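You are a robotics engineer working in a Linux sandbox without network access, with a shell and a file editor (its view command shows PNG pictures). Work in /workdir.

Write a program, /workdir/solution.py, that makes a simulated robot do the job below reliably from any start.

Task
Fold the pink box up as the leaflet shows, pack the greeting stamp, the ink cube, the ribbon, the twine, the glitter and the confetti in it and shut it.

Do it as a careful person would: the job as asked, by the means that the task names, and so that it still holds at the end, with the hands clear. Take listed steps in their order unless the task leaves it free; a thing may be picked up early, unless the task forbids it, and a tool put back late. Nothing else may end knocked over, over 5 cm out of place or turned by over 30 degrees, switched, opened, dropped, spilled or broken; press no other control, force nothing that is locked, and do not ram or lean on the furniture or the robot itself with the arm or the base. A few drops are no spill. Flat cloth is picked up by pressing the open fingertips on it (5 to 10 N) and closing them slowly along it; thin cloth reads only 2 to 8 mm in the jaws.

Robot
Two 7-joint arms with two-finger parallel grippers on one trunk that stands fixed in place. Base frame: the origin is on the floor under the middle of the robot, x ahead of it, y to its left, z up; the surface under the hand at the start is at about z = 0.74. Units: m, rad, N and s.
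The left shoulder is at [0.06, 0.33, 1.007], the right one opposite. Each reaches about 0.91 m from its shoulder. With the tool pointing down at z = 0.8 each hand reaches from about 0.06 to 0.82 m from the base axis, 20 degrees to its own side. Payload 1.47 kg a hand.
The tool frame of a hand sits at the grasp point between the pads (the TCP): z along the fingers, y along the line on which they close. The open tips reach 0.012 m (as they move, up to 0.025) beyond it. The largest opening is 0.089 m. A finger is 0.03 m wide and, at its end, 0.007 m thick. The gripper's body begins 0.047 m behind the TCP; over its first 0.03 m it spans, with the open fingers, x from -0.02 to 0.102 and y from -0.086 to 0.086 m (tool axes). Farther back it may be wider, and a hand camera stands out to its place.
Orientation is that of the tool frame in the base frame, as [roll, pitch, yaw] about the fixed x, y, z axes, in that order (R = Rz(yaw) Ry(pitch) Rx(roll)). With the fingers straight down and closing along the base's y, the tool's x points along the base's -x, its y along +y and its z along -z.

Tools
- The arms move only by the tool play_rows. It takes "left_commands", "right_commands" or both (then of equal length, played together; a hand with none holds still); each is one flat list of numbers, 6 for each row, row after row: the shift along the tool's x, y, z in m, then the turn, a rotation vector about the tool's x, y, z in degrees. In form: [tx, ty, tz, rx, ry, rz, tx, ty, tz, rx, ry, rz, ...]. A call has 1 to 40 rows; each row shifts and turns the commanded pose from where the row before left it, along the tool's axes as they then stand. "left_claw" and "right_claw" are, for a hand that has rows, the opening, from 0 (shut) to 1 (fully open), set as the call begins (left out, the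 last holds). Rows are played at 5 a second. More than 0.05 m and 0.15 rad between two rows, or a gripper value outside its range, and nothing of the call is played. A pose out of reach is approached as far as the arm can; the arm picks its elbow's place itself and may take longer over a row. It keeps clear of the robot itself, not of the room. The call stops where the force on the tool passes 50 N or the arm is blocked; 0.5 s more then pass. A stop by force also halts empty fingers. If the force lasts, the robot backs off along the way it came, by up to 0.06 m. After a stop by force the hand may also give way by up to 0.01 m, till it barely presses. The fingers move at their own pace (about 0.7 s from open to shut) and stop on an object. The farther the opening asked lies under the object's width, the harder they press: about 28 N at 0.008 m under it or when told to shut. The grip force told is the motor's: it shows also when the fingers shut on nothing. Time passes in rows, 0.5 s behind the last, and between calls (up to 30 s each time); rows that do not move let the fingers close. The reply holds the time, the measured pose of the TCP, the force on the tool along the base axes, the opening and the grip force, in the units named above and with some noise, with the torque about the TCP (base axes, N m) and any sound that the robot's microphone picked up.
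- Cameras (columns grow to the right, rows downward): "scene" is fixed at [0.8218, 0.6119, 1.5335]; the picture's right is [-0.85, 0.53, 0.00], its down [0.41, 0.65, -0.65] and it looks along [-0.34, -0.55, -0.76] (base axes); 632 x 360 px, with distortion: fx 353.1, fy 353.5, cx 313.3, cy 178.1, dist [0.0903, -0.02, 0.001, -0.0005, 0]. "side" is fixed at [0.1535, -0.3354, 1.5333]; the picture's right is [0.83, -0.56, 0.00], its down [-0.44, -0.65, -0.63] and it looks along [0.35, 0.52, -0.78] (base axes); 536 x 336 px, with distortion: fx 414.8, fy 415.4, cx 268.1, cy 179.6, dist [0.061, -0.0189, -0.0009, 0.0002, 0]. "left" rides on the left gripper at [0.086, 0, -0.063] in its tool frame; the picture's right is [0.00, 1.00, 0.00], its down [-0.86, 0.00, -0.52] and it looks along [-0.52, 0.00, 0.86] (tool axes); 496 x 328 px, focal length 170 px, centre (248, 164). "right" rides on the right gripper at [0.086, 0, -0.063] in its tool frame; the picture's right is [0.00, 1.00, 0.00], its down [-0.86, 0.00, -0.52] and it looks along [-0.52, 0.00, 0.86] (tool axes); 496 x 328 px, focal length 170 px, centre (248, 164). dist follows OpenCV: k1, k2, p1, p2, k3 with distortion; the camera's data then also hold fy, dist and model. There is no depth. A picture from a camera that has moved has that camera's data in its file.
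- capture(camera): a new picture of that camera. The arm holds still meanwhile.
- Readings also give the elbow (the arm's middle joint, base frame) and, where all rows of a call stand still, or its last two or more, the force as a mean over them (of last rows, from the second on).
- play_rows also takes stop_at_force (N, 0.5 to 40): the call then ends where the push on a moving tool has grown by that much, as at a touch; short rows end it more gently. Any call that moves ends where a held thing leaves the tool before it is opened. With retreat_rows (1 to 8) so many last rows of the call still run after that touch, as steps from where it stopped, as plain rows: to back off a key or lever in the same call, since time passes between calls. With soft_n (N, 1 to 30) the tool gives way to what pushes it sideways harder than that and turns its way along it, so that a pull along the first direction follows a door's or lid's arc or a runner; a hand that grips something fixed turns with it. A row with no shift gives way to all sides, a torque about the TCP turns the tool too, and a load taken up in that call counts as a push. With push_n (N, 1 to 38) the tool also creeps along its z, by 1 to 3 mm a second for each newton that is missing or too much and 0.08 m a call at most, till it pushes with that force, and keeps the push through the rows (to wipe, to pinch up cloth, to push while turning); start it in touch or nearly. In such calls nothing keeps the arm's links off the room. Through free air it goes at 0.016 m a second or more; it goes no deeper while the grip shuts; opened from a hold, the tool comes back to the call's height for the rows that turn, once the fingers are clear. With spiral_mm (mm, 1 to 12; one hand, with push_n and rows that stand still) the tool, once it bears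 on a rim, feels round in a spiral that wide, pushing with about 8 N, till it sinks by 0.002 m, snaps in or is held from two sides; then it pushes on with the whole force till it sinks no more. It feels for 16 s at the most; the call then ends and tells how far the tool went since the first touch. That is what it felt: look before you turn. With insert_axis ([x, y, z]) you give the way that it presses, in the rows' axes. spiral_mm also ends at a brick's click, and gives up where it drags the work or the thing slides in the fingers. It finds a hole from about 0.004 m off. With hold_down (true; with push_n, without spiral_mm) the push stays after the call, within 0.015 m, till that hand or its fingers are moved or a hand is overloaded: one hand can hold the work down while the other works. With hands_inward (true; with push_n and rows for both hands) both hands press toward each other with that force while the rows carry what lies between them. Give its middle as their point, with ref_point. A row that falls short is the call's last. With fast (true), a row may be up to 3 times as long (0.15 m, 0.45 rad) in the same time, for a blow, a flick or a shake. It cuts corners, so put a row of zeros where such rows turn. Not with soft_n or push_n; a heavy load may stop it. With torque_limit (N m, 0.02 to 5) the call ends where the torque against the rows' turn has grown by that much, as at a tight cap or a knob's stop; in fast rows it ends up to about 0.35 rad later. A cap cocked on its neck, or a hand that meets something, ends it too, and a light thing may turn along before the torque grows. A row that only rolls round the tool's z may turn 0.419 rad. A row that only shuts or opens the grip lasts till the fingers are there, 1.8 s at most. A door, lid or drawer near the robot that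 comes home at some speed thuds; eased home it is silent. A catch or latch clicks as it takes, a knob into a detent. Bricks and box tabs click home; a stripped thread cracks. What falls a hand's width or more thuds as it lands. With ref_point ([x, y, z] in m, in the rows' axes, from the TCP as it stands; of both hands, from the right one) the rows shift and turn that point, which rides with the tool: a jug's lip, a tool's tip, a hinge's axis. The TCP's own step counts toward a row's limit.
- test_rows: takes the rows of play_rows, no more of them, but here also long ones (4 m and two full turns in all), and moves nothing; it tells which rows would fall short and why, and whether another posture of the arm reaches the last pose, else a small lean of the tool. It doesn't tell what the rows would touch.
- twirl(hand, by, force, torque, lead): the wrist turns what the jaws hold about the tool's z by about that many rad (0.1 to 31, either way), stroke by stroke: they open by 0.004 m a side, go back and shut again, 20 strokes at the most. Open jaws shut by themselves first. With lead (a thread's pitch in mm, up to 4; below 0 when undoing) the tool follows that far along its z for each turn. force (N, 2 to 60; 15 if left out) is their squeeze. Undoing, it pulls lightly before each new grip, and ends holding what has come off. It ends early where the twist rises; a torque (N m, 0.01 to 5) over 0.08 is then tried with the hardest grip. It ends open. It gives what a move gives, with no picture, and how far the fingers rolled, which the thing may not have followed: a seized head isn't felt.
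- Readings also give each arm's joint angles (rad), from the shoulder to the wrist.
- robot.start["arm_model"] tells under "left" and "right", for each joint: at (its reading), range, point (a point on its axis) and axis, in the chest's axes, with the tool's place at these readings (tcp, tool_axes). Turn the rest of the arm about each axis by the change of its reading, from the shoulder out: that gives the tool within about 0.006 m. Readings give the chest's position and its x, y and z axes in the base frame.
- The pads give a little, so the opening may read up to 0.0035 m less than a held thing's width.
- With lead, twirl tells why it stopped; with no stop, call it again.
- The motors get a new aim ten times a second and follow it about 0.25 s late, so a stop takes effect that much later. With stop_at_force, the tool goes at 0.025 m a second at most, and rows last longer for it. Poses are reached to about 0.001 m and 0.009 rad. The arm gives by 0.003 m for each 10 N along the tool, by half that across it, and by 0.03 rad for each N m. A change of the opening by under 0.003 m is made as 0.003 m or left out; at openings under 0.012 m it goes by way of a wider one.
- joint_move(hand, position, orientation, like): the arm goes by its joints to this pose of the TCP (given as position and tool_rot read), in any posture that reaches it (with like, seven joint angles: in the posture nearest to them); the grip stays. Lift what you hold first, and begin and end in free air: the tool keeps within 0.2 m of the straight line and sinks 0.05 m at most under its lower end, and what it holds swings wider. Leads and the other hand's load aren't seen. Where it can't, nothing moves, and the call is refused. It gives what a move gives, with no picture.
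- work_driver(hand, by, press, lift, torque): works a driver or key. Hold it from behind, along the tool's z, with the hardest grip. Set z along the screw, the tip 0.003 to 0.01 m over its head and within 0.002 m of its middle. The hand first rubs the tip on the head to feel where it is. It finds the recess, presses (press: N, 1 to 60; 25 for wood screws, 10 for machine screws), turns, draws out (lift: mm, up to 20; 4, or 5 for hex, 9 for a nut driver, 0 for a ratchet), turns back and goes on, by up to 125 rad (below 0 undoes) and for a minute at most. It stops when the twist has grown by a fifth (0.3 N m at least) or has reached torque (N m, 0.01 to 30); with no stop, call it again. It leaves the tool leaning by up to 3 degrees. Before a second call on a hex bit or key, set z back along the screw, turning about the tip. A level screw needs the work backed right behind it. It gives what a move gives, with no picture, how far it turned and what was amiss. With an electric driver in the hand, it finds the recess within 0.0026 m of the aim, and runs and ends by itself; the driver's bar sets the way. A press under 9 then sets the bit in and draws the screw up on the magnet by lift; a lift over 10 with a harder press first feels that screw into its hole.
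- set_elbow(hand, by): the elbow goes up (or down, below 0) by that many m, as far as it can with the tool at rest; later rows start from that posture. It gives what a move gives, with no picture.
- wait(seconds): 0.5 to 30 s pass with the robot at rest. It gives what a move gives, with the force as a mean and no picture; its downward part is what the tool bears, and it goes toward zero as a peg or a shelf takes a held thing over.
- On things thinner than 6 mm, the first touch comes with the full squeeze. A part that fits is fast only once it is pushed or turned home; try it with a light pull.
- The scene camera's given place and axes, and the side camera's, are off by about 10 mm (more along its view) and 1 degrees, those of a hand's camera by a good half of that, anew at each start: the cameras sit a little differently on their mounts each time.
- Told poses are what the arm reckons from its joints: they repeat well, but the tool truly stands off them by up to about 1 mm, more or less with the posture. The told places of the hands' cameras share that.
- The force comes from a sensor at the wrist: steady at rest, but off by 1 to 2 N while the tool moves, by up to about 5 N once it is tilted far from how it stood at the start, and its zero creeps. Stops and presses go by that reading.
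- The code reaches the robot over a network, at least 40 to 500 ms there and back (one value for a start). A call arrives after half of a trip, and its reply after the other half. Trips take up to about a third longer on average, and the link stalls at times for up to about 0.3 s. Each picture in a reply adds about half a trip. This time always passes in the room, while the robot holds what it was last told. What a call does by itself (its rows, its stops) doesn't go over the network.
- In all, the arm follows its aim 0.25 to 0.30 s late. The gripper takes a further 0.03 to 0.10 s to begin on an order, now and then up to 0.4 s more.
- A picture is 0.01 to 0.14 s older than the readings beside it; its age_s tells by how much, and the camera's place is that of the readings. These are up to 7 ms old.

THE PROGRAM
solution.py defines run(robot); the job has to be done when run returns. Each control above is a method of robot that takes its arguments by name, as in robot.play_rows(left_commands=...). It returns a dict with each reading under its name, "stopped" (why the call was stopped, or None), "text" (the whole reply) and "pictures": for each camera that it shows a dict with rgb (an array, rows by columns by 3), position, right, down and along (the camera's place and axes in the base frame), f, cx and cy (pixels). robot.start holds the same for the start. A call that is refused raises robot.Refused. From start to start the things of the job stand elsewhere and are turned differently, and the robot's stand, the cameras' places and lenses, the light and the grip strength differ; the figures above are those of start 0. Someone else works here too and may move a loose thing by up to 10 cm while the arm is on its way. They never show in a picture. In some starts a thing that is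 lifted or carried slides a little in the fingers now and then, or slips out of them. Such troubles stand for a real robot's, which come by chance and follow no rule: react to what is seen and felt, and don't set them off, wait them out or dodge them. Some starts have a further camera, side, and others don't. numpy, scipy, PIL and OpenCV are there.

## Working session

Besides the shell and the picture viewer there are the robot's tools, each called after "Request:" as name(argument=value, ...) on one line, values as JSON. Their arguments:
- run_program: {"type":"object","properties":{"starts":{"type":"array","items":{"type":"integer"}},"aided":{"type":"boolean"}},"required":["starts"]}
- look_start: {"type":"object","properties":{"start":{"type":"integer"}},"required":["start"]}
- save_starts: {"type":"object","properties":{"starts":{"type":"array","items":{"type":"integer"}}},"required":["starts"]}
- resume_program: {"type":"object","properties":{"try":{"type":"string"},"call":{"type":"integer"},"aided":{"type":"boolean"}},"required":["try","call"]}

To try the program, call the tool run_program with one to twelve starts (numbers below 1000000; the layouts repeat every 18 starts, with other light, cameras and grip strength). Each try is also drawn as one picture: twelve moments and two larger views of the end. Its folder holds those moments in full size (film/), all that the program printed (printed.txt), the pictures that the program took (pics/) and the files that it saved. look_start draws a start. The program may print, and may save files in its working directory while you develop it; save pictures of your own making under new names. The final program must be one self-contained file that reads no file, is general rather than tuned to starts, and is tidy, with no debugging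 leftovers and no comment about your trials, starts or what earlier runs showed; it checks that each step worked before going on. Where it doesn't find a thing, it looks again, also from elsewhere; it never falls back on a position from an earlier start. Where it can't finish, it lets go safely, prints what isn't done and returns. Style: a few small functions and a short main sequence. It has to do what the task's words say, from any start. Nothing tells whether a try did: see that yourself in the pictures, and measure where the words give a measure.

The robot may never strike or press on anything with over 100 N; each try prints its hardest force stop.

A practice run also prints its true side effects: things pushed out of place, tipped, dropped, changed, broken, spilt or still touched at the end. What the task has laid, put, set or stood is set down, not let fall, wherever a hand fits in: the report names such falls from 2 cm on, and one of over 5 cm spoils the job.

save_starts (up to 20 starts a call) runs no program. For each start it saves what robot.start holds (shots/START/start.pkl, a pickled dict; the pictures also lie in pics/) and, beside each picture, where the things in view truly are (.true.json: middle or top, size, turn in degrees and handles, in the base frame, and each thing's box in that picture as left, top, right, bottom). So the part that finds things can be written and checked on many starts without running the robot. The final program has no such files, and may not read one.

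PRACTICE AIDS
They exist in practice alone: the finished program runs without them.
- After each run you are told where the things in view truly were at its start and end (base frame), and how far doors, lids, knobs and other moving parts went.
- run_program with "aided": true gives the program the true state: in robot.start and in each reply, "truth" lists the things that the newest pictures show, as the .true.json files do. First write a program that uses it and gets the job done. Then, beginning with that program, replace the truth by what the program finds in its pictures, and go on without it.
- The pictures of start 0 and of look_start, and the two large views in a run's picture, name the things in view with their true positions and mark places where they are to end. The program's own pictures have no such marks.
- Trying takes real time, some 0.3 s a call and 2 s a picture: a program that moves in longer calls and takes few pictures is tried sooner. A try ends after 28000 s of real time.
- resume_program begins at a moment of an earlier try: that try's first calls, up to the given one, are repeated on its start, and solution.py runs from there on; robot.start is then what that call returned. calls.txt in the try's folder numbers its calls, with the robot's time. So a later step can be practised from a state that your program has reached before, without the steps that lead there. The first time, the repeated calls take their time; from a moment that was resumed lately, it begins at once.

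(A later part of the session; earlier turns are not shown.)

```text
truly, at the start (base frame, m): pink box middle [0.427, 0.138, 0.741], turned -10.0 degrees; greeting stamp middle [0.599, -0.182, 0.757], turned 109.0 degrees; pink box inside top [0.427, 0.14, 0.743], turned -10.0 degrees; ink cube middle [0.574, -0.095, 0.757], turned 95.0 degrees; ribbon middle [0.426, -0.223, 0.757], turned 94.0 degrees; twine middle [0.405, -0.133, 0.757], turned 113.0 degrees; glitter middle [0.514, -0.205, 0.757], turned 110.0 degrees; confetti middle [0.493, -0.115, 0.757], turned 97.0 degrees; pink box front wall middle [0.411, 0.049, 0.741], turned to -0.0 degrees (shut 90.0, open 0.0); pink box wall top middle [0.406, 0.022, 0.741], turned to -0.0 degrees (shut 90.0, open 0.0); pink box right side middle [0.55, 0.116, 0.741], turned to 0.0 degrees (shut 90.0, open 0.0); pink box right front ear middle [0.534, 0.025, 0.741], turned to -0.0 degrees (shut 90.0, open 0.0); pink box back wall middle [0.442, 0.227, 0.741], turned to -0.0 degrees (shut 90.0, open 0.0); pink box inner wall middle [0.402, -0.004, 0.741], turned to -0.0 degrees (shut 90.0, open 0.0); pink box right back ear middle [0.565, 0.205, 0.741], turned to 0.0 degrees (shut 90.0, open 0.0); pink box left side middle [0.303, 0.16, 0.741], turned to 0.0 degrees (shut 90.0, open 0.0)
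truly, at the end (base frame, m): pink box middle [0.406, 0.176, 0.741], turned -86.0 degrees; greeting stamp middle [0.384, 0.17, 0.752], turned -176.0 degrees; pink box inside top [0.408, 0.176, 0.743], turned -86.0 degrees; ink cube middle [0.432, 0.181, 0.752], turned -176.0 degrees; ribbon middle [0.38, 0.233, 0.752], turned 174.0 degrees; twine middle [0.436, 0.118, 0.752], turned 176.0 degrees; glitter middle [0.39, 0.111, 0.752], turned -171.0 degrees; confetti middle [0.426, 0.239, 0.752], turned 160.0 degrees; pink box wall top middle [0.343, 0.171, 0.789], turned to 81.7 degrees (shut 90.0, open 0.0); pink box lid flap middle [0.351, 0.172, 0.775], turned to 88.9 degrees (shut 90.0, open 0.0); pink box front wall middle [0.34, 0.171, 0.765], turned to 89.4 degrees (shut 90.0, open 0.0); pink box inner wall middle [0.347, 0.172, 0.766], turned to 97.3 degrees (shut 90.0, open 0.0); pink box lid middle [0.414, 0.176, 0.791], turned to 90.2 degrees (shut 90.0, open 0.0); pink box right front ear middle [0.348, 0.099, 0.766], turned to 89.6 degrees (shut 90.0, open 0.0); pink box left front ear middle [0.338, 0.244, 0.766], turned to 89.6 degrees (shut 90.0, open 0.0); pink box back wall middle [0.474, 0.181, 0.765], turned to 87.1 degrees (shut 90.0, open 0.0)
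truly, parts that move: pink box front wall turns from 90 (shut) to 0 (open) degrees: -0 at the start, -0 to 90.5 on the way, 89.4 at the end; pink box wall top turns from 90 (shut) to 0 (open) degrees: -0 at the start, -0 to 98.2 on the way, 81.7 at the end; pink box right side turns from 90 (shut) to 0 (open) degrees: 0 at the start, 0 to 137.6 on the way, 88.8 at the end; pink box right front ear turns from 90 (shut) to 0 (open) degrees: -0 at the start, -6.5 to 100.2 on the way, 89.6 at the end; pink box back wall turns from 90 (shut) to 0 (open) degrees: -0 at the start, -0.4 to 90.5 on the way, 87.1 at the end; pink box inner wall turns from 90 (shut) to 0 (open) degrees: -0 at the start, -0 to 107.6 on the way, 97.3 at the end; pink box right back ear turns from 90 (shut) to 0 (open) degrees: 0 at the start, -6.4 to 172 on the way, 89.3 at the end; pink box left side turns from 90 (shut) to 0 (open) degrees: 0 at the start, 0 to 140.3 on the way, 88.8 at the end
DONE

start 46: the program ran to its end; ended at 730 s after 360 calls; force stops 0; side effects: none; picture: runs/050_start46/film.png
truly, at the start (base frame, m): pink box middle [0.386, 0.184, 0.741], turned -96.0 degrees; greeting stamp middle [0.562, -0.251, 0.757], turned 16.0 degrees; pink box inside top [0.387, 0.183, 0.743], turned -96.0 degrees; ink cube middle [0.65, -0.231, 0.757], turned 2.0 degrees; ribbon middle [0.532, -0.075, 0.757], turned 1.0 degrees; twine middle [0.623, -0.06, 0.757], turned 19.0 degrees; glitter middle [0.544, -0.165, 0.757], turned 17.0 degrees; confetti middle [0.635, -0.149, 0.757], turned 3.0 degrees; pink box right back ear middle [0.461, 0.049, 0.741], turned to 0.0 degrees (shut 90.0, open 0.0); pink box right side middle [0.372, 0.059, 0.741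], turned to 0.0 degrees (shut 90.0, open 0.0); pink box back wall middle [0.475, 0.174, 0.741], turned to -0.0 degrees (shut 90.0, open 0.0); pink box right lid wing middle [0.55, 0.05, 0.741], turned to 0.0 degrees (shut 90.0, open 0.0); pink box lid middle [0.56, 0.164, 0.741], turned to -0.0 degrees (shut 90.0, open 0.0); pink box right front ear middle [0.28, 0.07, 0.741], turned to -0.0 degrees (shut 90.0, open 0.0); pink box front wall middle [0.296, 0.194, 0.741], turned to -0.0 degrees (shut 90.0, open 0.0); pink box lid flap middle [0.64, 0.155, 0.741], turned to 0.0 degrees (shut 90.0, open 0.0)
truly, at the end (base frame, m): pink box middle [0.404, 0.185, 0.741], turned -86.0 degrees; greeting stamp middle [0.382, 0.182, 0.752], turned 94.0 degrees; pink box inside top [0.405, 0.185, 0.743], turned -86.0 degrees; ink cube middle [0.431, 0.192, 0.752], turned 94.0 degrees; ribbon middle [0.378, 0.243, 0.752], turned 65.0 degrees; twine middle [0.433, 0.131, 0.752], turned 83.0 degrees; glitter middle [0.428, 0.249, 0.752], turned 95.0 degrees; confetti middle [0.386, 0.121, 0.752], turned 82.0 degrees; pink box wall top middle [0.34, 0.181, 0.789], turned to 82.7 degrees (shut 90.0, open 0.0); pink box front wall middle [0.337, 0.181, 0.765], turned to 89.4 degrees (shut 90.0, open 0.0); pink box lid flap middle [0.349, 0.181, 0.771], turned to 87.4 degrees (shut 90.0, open 0.0); pink box inner wall middle [0.344, 0.181, 0.766], turned to 96.4 degrees (shut 90.0, open 0.0); pink box lid middle [0.411, 0.185, 0.789], turned to 92.1 degrees (shut 90.0, open 0.0); pink box back wall middle [0.471, 0.189, 0.765], turned to 87.3 degrees (shut 90.0, open 0.0); pink box right front ear middle [0.345, 0.108, 0.765], turned to 89.6 degrees (shut 90.0, open 0.0); pink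 box left front ear middle [0.336, 0.253, 0.765], turned to 89.6 degrees (shut 90.0, open 0.0)
truly, parts that move: pink box right back ear turns from 90 (shut) to 0 (open) degrees: 0 at the start, -5.6 to 172 on the way, 89.5 at the end; pink box right side turns from 90 (shut) to 0 (open) degrees: 0 at the start, 0 to 137.2 on the way, 88.8 at the end; pink box back wall turns from 90 (shut) to 0 (open) degrees: -0 at the start, -0.3 to 90.6 on the way, 87.3 at the end; pink box right lid wing turns from 90 (shut) to 0 (open) degrees: 0 at the start, 0 to 166.4 on the way, 96 at the end; pink box lid turns from 90 (shut) to 0 (open) degrees: -0 at the start, -0.9 to 92.1 on the way, 92.1 at the end; pink box right front ear turns from 90 (shut) to 0 (open) degrees: -0 at the start, -5.6 to 98.9 on the way, 89.6 at the end; pink box front wall turns from 90 (shut) to 0 (open) degrees: -0 at the start, -0 to 90.5 on the way, 89.4 at the end; pink box lid flap turns from 90 (shut) to 0 (open) degrees: 0 at the start, 0 to 112.3 on the way, 87.4 at the end
DONE

start 49: the program ran to its end; ended at 709 s after 396 calls; force stops 0; side effects: none; picture: runs/050_start49/film.png
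truly, at the start (base frame, m): pink box middle [0.572, 0.28, 0.741], turned 41.0 degrees; greeting stamp middle [0.664, -0.236, 0.757], turned 69.0 degrees; pink box inside top [0.571, 0.282, 0.743], turned 41.0 degrees; ink cube middle [0.701, -0.154, 0.757], turned 55.0 degrees; ribbon middle [0.506, -0.154, 0.757], turned 54.0 degrees; twine middle [0.548, -0.072, 0.757], turned 72.0 degrees; glitter middle [0.585, -0.198, 0.757], turned 70.0 degrees; confetti middle [0.627, -0.116, 0.757], turned 56.0 degrees; pink box left back ear middle [0.419, 0.266, 0.741], turned to 0.0 degrees (shut 90.0, open 0.0); pink box left side middle [0.478, 0.198, 0.741], turned to 0.0 degrees (shut 90.0, open 0.0); project board middle [0.605, -0.155, 0.744], turned 63.0 degrees; pink box left lid wing middle [0.369, 0.34, 0.741], turned to 0.0 degrees (shut 90.0, open 0.0); pink box left front ear middle [0.538, 0.129, 0.741], turned to -0.0 degrees (shut 90.0, open 0.0); pink box back wall middle [0.513, 0.349, 0.741], turned to -0.0 degrees (shut 90.0, open 0.0); pink box lid middle [0.457, 0.413, 0.741], turned to -0.0 degrees (shut 90.0, open 0.0); pink box front wall middle [0.631, 0.212, 0.741], turned to -0.0 degrees (shut 90.0, open 0.0)
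truly, at the end (base frame, m): pink box middle [0.404, 0.18, 0.741], turned -87.0 degrees; greeting stamp middle [0.384, 0.176, 0.752], turned -176.0 degrees; pink box inside top [0.405, 0.181, 0.743], turned -87.0 degrees; ink cube middle [0.43, 0.186, 0.752], turned 94.0 degrees; ribbon middle [0.377, 0.24, 0.752], turned 173.0 degrees; twine middle [0.435, 0.124, 0.752], turned 136.0 degrees; glitter middle [0.388, 0.116, 0.752], turned 153.0 degrees; confetti middle [0.429, 0.245, 0.752], turned 135.0 degrees; pink box wall top middle [0.34, 0.177, 0.789], turned to 82.6 degrees (shut 90.0, open 0.0); pink box lid flap middle [0.349, 0.177, 0.774], turned to 88.7 degrees (shut 90.0, open 0.0); pink box front wall middle [0.337, 0.176, 0.765], turned to 89.4 degrees (shut 90.0, open 0.0); pink box inner wall middle [0.344, 0.177, 0.766], turned to 96.5 degrees (shut 90.0, open 0.0); pink box lid middle [0.411, 0.181, 0.791], turned to 90.5 degrees (shut 90.0, open 0.0); pink box back wall middle [0.471, 0.184, 0.765], turned to 87.1 degrees (shut 90.0, open 0.0); pink box right front ear middle [0.345, 0.104, 0.766], turned to 89.6 degrees (shut 90.0, open 0.0); pink box left front ear middle [0.336, 0.249, 0.766], turned to 89.6 degrees (shut 90.0, open 0.0)
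truly, parts that move: pink box left back ear turns from 90 (shut) to 0 (open) degrees: 0 at the start, -8.9 to 172 on the way, 89.3 at the end; pink box left side turns from 90 (shut) to 0 (open) degrees: 0 at the start, 0 to 138.8 on the way, 89 at the end; pink box left lid wing turns from 90 (shut) to 0 (open) degrees: 0 at the start, 0 to 164.5 on the way, 94.4 at the end; pink box left front ear turns from 90 (shut) to 0 (open) degrees: -0 at the start, -8.9 to 100.4 on the way, 89.6 at the end; pink box back wall turns from 90 (shut) to 0 (open) degrees: -0 at the start, -0.4 to 90.5 on the way, 87.1 at the end; pink box lid turns from 90 (shut) to 0 (open) degrees: -0 at the start, -0.6 to 90.5 on the way, 90.5 at the end; pink box front wall turns from 90 (shut) to 0 (open) degrees: -0 at the start, -0 to 90.6 on the way, 89.4 at the end; pink box lid flap turns from 90 (shut) to 0 (open) degrees: 0 at the start, 0 to 111.5 on the way, 88.7 at the end
DONE

start 51: the program ran to its end; ended at 697 s after 374 calls; force stops 0; side effects: none; picture: runs/050_start51/film.png
truly, at the start (base frame, m): pink box middle [0.464, 0.157, 0.741], turned -107.0 degrees; greeting stamp middle [0.562, -0.281, 0.757], turned 82.0 degrees; pink box inside top [0.466, 0.156, 0.743], turned -107.0 degrees; ink cube middle [0.579, -0.192, 0.757], turned 68.0 degrees; ribbon middle [0.389, -0.237, 0.757], turned 67.0 degrees; twine middle [0.412, -0.147, 0.757], turned 85.0 degrees; glitter middle [0.476, -0.262, 0.757], turned 83.0 degrees; confetti middle [0.498, -0.173, 0.757], turned 69.0 degrees; pink box right side middle [0.428, 0.037, 0.741], turned to 0.0 degrees (shut 90.0, open 0.0); pink box right back ear middle [0.514, 0.011, 0.741],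 turned to 0.0 degrees (shut 90.0, open 0.0); project board middle [0.486, -0.215, 0.744], turned 76.0 degrees; pink box back wall middle [0.551, 0.131, 0.741], turned to -0.0 degrees (shut 90.0, open 0.0); pink box right front ear middle [0.34, 0.063, 0.741], turned to -0.0 degrees (shut 90.0, open 0.0); pink box front wall middle [0.378, 0.183, 0.741], turned to -0.0 degrees (shut 90.0, open 0.0); pink box right lid wing middle [0.602, -0.004, 0.741], turned to 0.0 degrees (shut 90.0, open 0.0); pink box wall top middle [0.352, 0.19, 0.741], turned to -0.0 degrees (shut 90.0, open 0.0)
truly, at the end (base frame, m): pink box middle [0.403, 0.181, 0.741], turned -86.0 degrees; pink box inside top [0.405, 0.182, 0.743], turned -86.0 degrees; ink cube middle [0.43, 0.188, 0.752], turned -176.0 degrees; ribbon middle [0.378, 0.239, 0.752], turned 145.0 degrees; twine middle [0.434, 0.126, 0.752], turned 149.0 degrees; glitter middle [0.426, 0.246, 0.752], turned 162.0 degrees; confetti middle [0.385, 0.116, 0.752], turned 148.0 degrees; pink box wall top middle [0.34, 0.177, 0.789], turned to 82.0 degrees (shut 90.0, open 0.0); pink box lid flap middle [0.348, 0.178, 0.774], turned to 88.5 degrees (shut 90.0, open 0.0); pink box front wall middle [0.336, 0.177, 0.765], turned to 89.4 degrees (shut 90.0, open 0.0); pink box inner wall middle [0.343, 0.178, 0.766], turned to 97.0 degrees (shut 90.0, open 0.0); pink box lid middle [0.41, 0.182, 0.791], turned to 90.8 degrees (shut 90.0, open 0.0); pink box right front ear middle [0.344, 0.105, 0.766], turned to 89.6 degrees (shut 90.0, open 0.0); pink box back wall middle [0.471, 0.186, 0.765], turned to 87.1 degrees (shut 90.0, open 0.0); pink box left front ear middle [0.335, 0.25, 0.766], turned to 89.6 degrees (shut 90.0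, open 0.0); pink box left back ear middle [0.461, 0.261, 0.765], turned to 89.3 degrees (shut 90.0, open 0.0)
truly, parts that move: pink box right side turns from 90 (shut) to 0 (open) degrees: 0 at the start, 0 to 138.1 on the way, 88.8 at the end; pink box right back ear turns from 90 (shut) to 0 (open) degrees: 0 at the start, -7.4 to 172 on the way, 89.4 at the end; pink box back wall turns from 90 (shut) to 0 (open) degrees: -0 at the start, -0.5 to 90.5 on the way, 87.1 at the end; pink box right front ear turns from 90 (shut) to 0 (open) degrees: -0 at the start, -7.5 to 100.8 on the way, 89.6 at the end; pink box front wall turns from 90 (shut) to 0 (open) degrees: -0 at the start, -0 to 90.6 on the way, 89.4 at the end; pink box right lid wing turns from 90 (shut) to 0 (open) degrees: 0 at the start, 0 to 166.1 on the way, 95.6 at the end; pink box wall top turns from 90 (shut) to 0 (open) degrees: -0 at the start, -0 to 98.2 on the way, 82 at the end; pink box left front ear turns from 90 (shut) to 0 (open) degrees: -0 at the start, -9.5 to 99.8 on the way, 89.6 at the end
DONE

start 52: the program ran to its end; ended at 708 s after 398 calls; force stops 0; side effects: none; picture: runs/050_start52/film.png
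truly, at the start (base frame, m): pink box middle [0.478, 0.109, 0.741], turned 98.0 degrees; greeting stamp middle [0.424, -0.105, 0.757], turned -169.0 degrees; pink box inside top [0.476, 0.108, 0.743], turned 98.0 degrees; ink cube middle [0.335, -0.118, 0.757], turned 177.0 degrees; ribbon middle [0.44, -0.282, 0.757], turned 176.0 degrees; twine middle [0.348, -0.291, 0.757], turned -165.0 degrees; glitter middle [0.435, -0.192, 0.757], turned -168.0 degrees; confetti middle [0.343, -0.201, 0.757], turned 179.0 degrees; pink box back wall middle [0.389, 0.095, 0.741], turned to -0.0 degrees (shut 90.0, open 0.0); pink box left side middle [0.496, -0.015, 0.741], turned to 0.0 degrees (shut 90.0, open 0.0); pink box front wall middle [0.567, 0.122, 0.741], turned to -0.0 degrees (shut 90.0, open 0.0); pink box left back ear middle [0.408, -0.028, 0.741], turned to 0.0 degrees (shut 90.0, open 0.0); pink box right side middle [0.46, 0.232, 0.741], turned to 0.0 degrees (shut 90.0, open 0.0); pink box wall top middle [0.594, 0.126, 0.741], turned to -0.0 degrees (shut 90.0, open 0.0); pink box lid middle [0.305, 0.083, 0.741], turned to 0.0 degrees (shut 90.0, open 0.0); pink box right back ear middle [0.371, 0.219, 0.741], turned to 0.0 degrees (shut 90.0, open 0.0)
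truly, at the end (base frame, m): pink box middle [0.403, 0.182, 0.741], turned -87.0 degrees; greeting stamp middle [0.382, 0.179, 0.752], turned -87.0 degrees; pink box inside top [0.404, 0.182, 0.743], turned -87.0 degrees; ink cube middle [0.432, 0.188, 0.752], turned -87.0 degrees; ribbon middle [0.379, 0.241, 0.752], turned -91.0 degrees; twine middle [0.433, 0.127, 0.752], turned -87.0 degrees; glitter middle [0.429, 0.245, 0.752], turned -89.0 degrees; confetti middle [0.384, 0.118, 0.752], turned -118.0 degrees; pink box wall top middle [0.339, 0.179, 0.789], turned to 81.4 degrees (shut 90.0, open 0.0); pink box lid flap middle [0.348, 0.179, 0.776], turned to 89.3 degrees (shut 90.0, open 0.0); pink box front wall middle [0.336, 0.178, 0.765], turned to 89.4 degrees (shut 90.0, open 0.0); pink box inner wall middle [0.343, 0.179, 0.766], turned to 97.7 degrees (shut 90.0, open 0.0); pink box lid middle [0.41, 0.182, 0.792], turned to 89.6 degrees (shut 90.0, open 0.0); pink box left front ear middle [0.336, 0.251, 0.766], turned to 89.6 degrees (shut 90.0, open 0.0); pink box right front ear middle [0.343, 0.106, 0.766], turned to 89.6 degrees (shut 90.0, open 0.0); pink box back wall middle [0.47, 0.185, 0.765], turned to 87.0 degrees (shut 90.0, open 0.0)
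truly, parts that move: pink box back wall turns from 90 (shut) to 0 (open) degrees: -0 at the start, -0.3 to 90.5 on the way, 87 at the end; pink box left side turns from 90 (shut) to 0 (open) degrees: 0 at the start, 0 to 137.7 on the way, 88.8 at the end; pink box front wall turns from 90 (shut) to 0 (open) degrees: -0 at the start, -0 to 90.5 on the way, 89.4 at the end; pink box left back ear turns from 90 (shut) to 0 (open) degrees: 0 at the start, -6.7 to 172 on the way, 89.3 at the end; pink box right side turns from 90 (shut) to 0 (open) degrees: 0 at the start, 0 to 138.9 on the way, 88.8 at the end; pink box wall top turns from 90 (shut) to 0 (open) degrees: -0 at the start, -0 to 97.8 on the way, 81.4 at the end; pink box lid turns from 90 (shut) to 0 (open) degrees: 0 at the start, -0.7 to 89.6 on the way, 89.6 at the end; pink box right back ear turns from 90 (shut) to 0 (open) degrees: 0 at the start, -9.1 to 172 on the way, 89.3 at the end
DONE

start 53: the program ran to its end; ended at 728 s after 370 calls; force stops 0; side effects: none; picture: runs/050_start53/film.png
truly, at the start (base frame, m): pink box middle [0.546, 0.185, 0.741], turned 4.0 degrees; greeting stamp middle [0.691, -0.173, 0.757], turned 106.0 degrees; pink box inside top [0.546, 0.187, 0.743], turned 4.0 degrees; ink cube middle [0.67, -0.086, 0.757], turned 92.0 degrees; ribbon middle [0.516, -0.205, 0.757], turned 91.0 degrees; twine middle [0.5, -0.114, 0.757], turned 110.0 degrees; glitter middle [0.605, -0.192, 0.757], turned 107.0 degrees; confetti middle [0.589, -0.101, 0.757], turned 94.0 degrees; pink box left side middle [0.421, 0.177, 0.741], turned to 0.0 degrees (shut 90.0, open 0.0); pink box left front ear middle [0.428, 0.085, 0.741], turned to -0.0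 degrees (shut 90.0, open 0.0); pink box front wall middle [0.553, 0.095, 0.741], turned to -0.0 degrees (shut 90.0, open 0.0); pink box wall top middle [0.554, 0.069, 0.741], turned to -0.0 degrees (shut 90.0, open 0.0); pink box left back ear middle [0.415, 0.266, 0.741], turned to 0.0 degrees (shut 90.0, open 0.0); pink box inner wall middle [0.556, 0.042, 0.741], turned to -0.0 degrees (shut 90.0, open 0.0); pink box back wall middle [0.54, 0.275, 0.741], turned to -0.0 degrees (shut 90.0, open 0.0); pink box left lid wing middle [0.42, 0.355, 0.741], turned to 0.0 degrees (shut 90.0, open 0.0)
truly, at the end (base frame, m): pink box middle [0.405, 0.181, 0.741], turned -86.0 degrees; greeting stamp middle [0.384, 0.177, 0.752], turned -177.0 degrees; pink box inside top [0.407, 0.181, 0.743], turned -86.0 degrees; ink cube middle [0.433, 0.187, 0.752], turned -176.0 degrees; twine middle [0.435, 0.125, 0.752], turned 173.0 degrees; glitter middle [0.431, 0.245, 0.752], turned -174.0 degrees; confetti middle [0.389, 0.117, 0.752], turned 157.0 degrees; pink box wall top middle [0.342, 0.177, 0.789], turned to 82.1 degrees (shut 90.0, open 0.0); pink box lid flap middle [0.35, 0.177, 0.772], turned to 88.1 degrees (shut 90.0, open 0.0); pink box front wall middle [0.339, 0.176, 0.765], turned to 89.4 degrees (shut 90.0, open 0.0); pink box inner wall middle [0.346, 0.177, 0.766], turned to 96.9 degrees (shut 90.0, open 0.0); pink box lid middle [0.413, 0.181, 0.79], turned to 91.3 degrees (shut 90.0, open 0.0); pink box left front ear middle [0.338, 0.249, 0.765], turned to 89.6 degrees (shut 90.0, open 0.0); pink box back wall middle [0.473, 0.185, 0.765], turned to 87.2 degrees (shut 90.0, open 0.0); pink box right front ear middle [0.347, 0.104, 0.766], turned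 to 89.6 degrees (shut 90.0, open 0.0); pink box right back ear middle [0.473, 0.109, 0.765], turned to 89.4 degrees (shut 90.0, open 0.0)
truly, parts that move: pink box left side turns from 90 (shut) to 0 (open) degrees: 0 at the start, 0 to 139.9 on the way, 89.3 at the end; pink box left front ear turns from 90 (shut) to 0 (open) degrees: -0 at the start, -11.3 to 98 on the way, 89.6 at the end; pink box front wall turns from 90 (shut) to 0 (open) degrees: -0 at the start, -0 to 90.5 on the way, 89.4 at the end; pink box wall top turns from 90 (shut) to 0 (open) degrees: -0 at the start, -0 to 98.4 on the way, 82.1 at the end; pink box left back ear turns from 90 (shut) to 0 (open) degrees: 0 at the start, -11.3 to 171.4 on the way, 89.4 at the end; pink box inner wall turns from 90 (shut) to 0 (open) degrees: -0 at the start, -0 to 109 on the way, 96.9 at the end; pink box back wall turns from 90 (shut) to 0 (open) degrees: -0 at the start, -0.4 to 90.5 on the way, 87.2 at the end; pink box left lid wing turns from 90 (shut) to 0 (open) degrees: 0 at the start, 0 to 165.4 on the way, 95.2 at the end
DONE
```

```bash
cd /workdir; python3 sm.py 050; wc -l src/*.py
```

```text
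## start37 |0@0 |1@14 461,108,-55 |2@26 444,185,-87 (ls86) (lbe94lfe47) |3@63 (rs84) (rbe93rfe49) |4@100 |5@113 (fw16) |6@129 |7@155 |8@167 395,185,-86 (rw95) (lw95) (f67) |9@227 (bw37) (bw29) |10@238 402,178,-86 look252:d3[1,0|0]0.071  sight 307 glit ('-91,20', 27, '')  sight 323 conf None  sight 327 conf ('57,-342', 27, '') |11@341 (bw36) (l68) 353:left (bw88l90f90) |end@360
## start38 |0@0 |1@14 522,200,-72 |2@26 464,206,-86 (ls79) (lbe93lfe47) |3@63 (rs83) (rbe93rfe45) |4@100 |5@113 (fw14) |6@129 |7@155 |8@167 395,185,-86 (rw95) (lw95) (f67) |9@227 (bw37) (bw30) |10@238 433,181,-86 look263:d2[2,0|0]0.109 294:left  sight 299 ribb None  sight 303 ribb ('148,-132', 27, '')  sight 319 twin None  sight 321 twin None  sight 323 twin None  sight 323 conf None  sight 323 glit None  sight 325 twin None  sight 327 twin None  sight 329 twin None  sight 329 conf None  sight 329 glit None  sight 331 twin None 
   !FAILED Failed('the twine was not found') 

## start39 |0@0 |1@14 540,284,10 |2@38 449,200,-84 (ls82) 61:left (lbe93lfe49) |3@76 (rs83) (rbe93rfe48) |4@113 125:F-4,-8,34 |5@126 (fw15) |6@142 |7@168 |8@180 395,190,-84 (rw96) (lw97) (f61) |9@240 (bw36) (bw32) |10@251 402,179,-85 look265:d3[2,0|0]0.089 look313:d5[4,1|0]0.030 |11@352 (bw36) look360:d5[2,0|-2]0.034 (l42) (bw49l32f54) (bw50) look371:d6[2,0|-2]0.024 (l42) (bw51l33f57) (bw51) (l42) (bw53l31f58) 
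   !FAILED Failed('the lid does not stay shut') 

## start41 |0@0 |1@14 544,278,-26 |2@38 434,229,-78 (ls84) (lbe90lfe49) |3@75 (rs82) (rbe91rfe49) |4@112 |5@125 (fw19) |6@141 |7@167 |8@179 370,210,-76 (rw95) (lw95) (f67) |9@239 (bw36) (bw30) |10@250 392,193,-82 look264:d2[0,2|0]0.107  sight 319 glit ('41,-80', 27, '')  sight 335 conf None  sight 339 conf ('184,-120', 27, '') |11@353 (bw34) (l68) 366:left (bw92l91f90) |end@372
## start42 |0@0 |1@14 599,202,-50 |2@26 465,185,-87 (ls83) 49:left (lbe92lfe47) |3@64 (rs82) (rbe90rfe47) |4@101 look105:d4[1,5|0]0.012 |5@114 look117:d9[4,1|-1]0.031 (fw15) look125:d4[4,1|0]0.019 |6@130 |7@156 |8@168 395,185,-86 look172:d8[-1,3|-1]0.023 (rw95) (lw95) (f65) |9@228 (bw37) (bw30) |10@239 432,181,-86 look253:d4[0,-2|-1]0.105  sight 308 glit ('41,-82', 27, '')  sight 324 conf ('142,-217', 27, '')  sight 326 conf ('141,-213', 27, '') |11@340 (bw36) (l67) 351:left (bw86l93f90) |end@359
## start43 |0@0 |1@14 486,144,-82 |2@26 459,186,-86 (ls81) (lbe91lfe49) |3@63 (rs82) 87:left (rbe96rfe52) |4@101 |5@114 (fw16) |6@130 |7@158 |8@170 395,185,-86 (rw100) (lw95) (f67) |9@230 (bw35) (bw29) |10@241 404,180,-86 look255:d4[2,-3|0]0.088  sight 310 glit ('-49,77', 27, '')  sight 326 conf ('223,-429', 27, '')  sight 328 conf ('225,-431', 27, '') |11@342 (bw35) (l67) 353:left 355:left (bw88l90f90) |end@362
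## start45 |0@0 |1@14 428,137,-10 |2@26 417,169,-88 (ls83) 50:left (lbe95lfe49) |3@64 (rs83) (rbe90rfe50) |4@101 |5@114 (fw14) |6@130 |7@175 |8@187 380,180,-84 (rw95) (lw95) (f64) |9@247 (bw37) (bw31) |10@258 403,181,-86 look272:d3[-1,-2|0]0.087  sight 343 conf None |11@361 (bw36) (l67) 373:left (bw90l90f90) |end@380
## start46 |0@0 |1@14 386,184,-97 |2@26 460,185,-86 (ls82) 50:left (lbe98lfe49) |3@64 (rs83) (rbe95rfe49) |4@101 |5@114 (fw15) |6@130 |7@156 |8@168 395,185,-86 (rw95) (lw95) (f67) |9@228 (bw36) (bw29) |10@239 403,180,-86 look253:d4[1,-2|0]0.094  sight 308 glit ('91,15', 27, '')  sight 324 conf None  sight 328 conf ('157,-284', 27, '') |11@342 (bw36) look350:d6[0,0|-3]0.023 (l66) (bw89l89f90) |end@360
## start49 |0@0 |1@14 572,281,41 |2@50 458,185,-86 (ls82) (lbe91lfe51) |3@87 (rs82) (rbe92rfe47) |4@124 |5@137 (fw20) |6@153 |7@179 |8@191 395,185,-86 (rw95) (lw95) (f66) |9@251 (bw36) (bw29) |10@262 402,178,-86 look276:d3[0,0|0]0.098 306:left  sight 359 conf None |11@377 (bw35) (l67) 389:left (bw89l90f90) |end@396
## start51 |0@0 |1@14 464,157,-107 |2@38 454,195,-86 (ls82) (lbe92lfe49) |3@75 (rs84) (rbe92rfe49) |4@112 |5@125 (fw17) |6@141 |7@169 |8@181 395,185,-86 (rw95) (lw95) (f66) |9@241 (bw36) (bw28) |10@252 403,181,-86  sight 321 glit ('22,90', 27, '')  sight 337 conf None  sight 341 conf ('88,-377', 27, '') |11@355 (bw35) look363:d5[1,0|-2]0.027 (l69) 367:left (bw90l90f90) |end@374
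## start52 |0@0 |1@14 479,110,-261 |2@62 404,185,-86 (ls82) (lbe91lfe50) |3@99 (rs83) (rbe93rfe51) |4@136 148:F-3,-7,35 |5@149 (fw15) look160:d4[4,0|0]0.005 |6@165 |7@192 |8@204 370,185,-86 look208:d8[-4,1|-1]0.031 (rw95) (lw95) look261:d7[-5,3|0]0.023 (f64) |9@264 (bw33) (bw28) |10@275 407,181,-86 look289:d2[2,-1|0]0.091  sight 344 glit ('-90,-6', 27, '')  sight 360 conf None  sight 364 conf ('49,-306', 27, '') |11@378 look381:d2[0,-1|1]0.079 (bw36) (l67) 389:left 391:left (bw89l90f90) |end@398
## start53 |0@0 |1@14 546,186,4 |2@38 460,185,-86 (ls82) (lbe92lfe49) |3@75 (rs82) (rbe93rfe47) |4@112 |5@125 (fw16) |6@141 |7@167 |8@179 395,185,-86 (rw95) (lw95) (f67) |9@239 (bw36) (bw29) |10@250 404,179,-86 look264:d2[1,0|0]0.099  sight 319 glit ('-17,92', 27, '')  sight 335 conf ('215,-304', 27, '')  sight 337 conf ('215,-306', 27, '') |11@351 (bw36) (l67) 364:left (bw88l90f90) |end@370
   76 src/a_geom.py
   63 src/b_model.py
  194 src/c_sight.py
  214 src/d_rig.py
  165 src/e_place.py
  293 src/f_fold.py
  195 src/g_pack.py
   59 src/h_shut.py
   36 src/i_main.py
 1295 total
```

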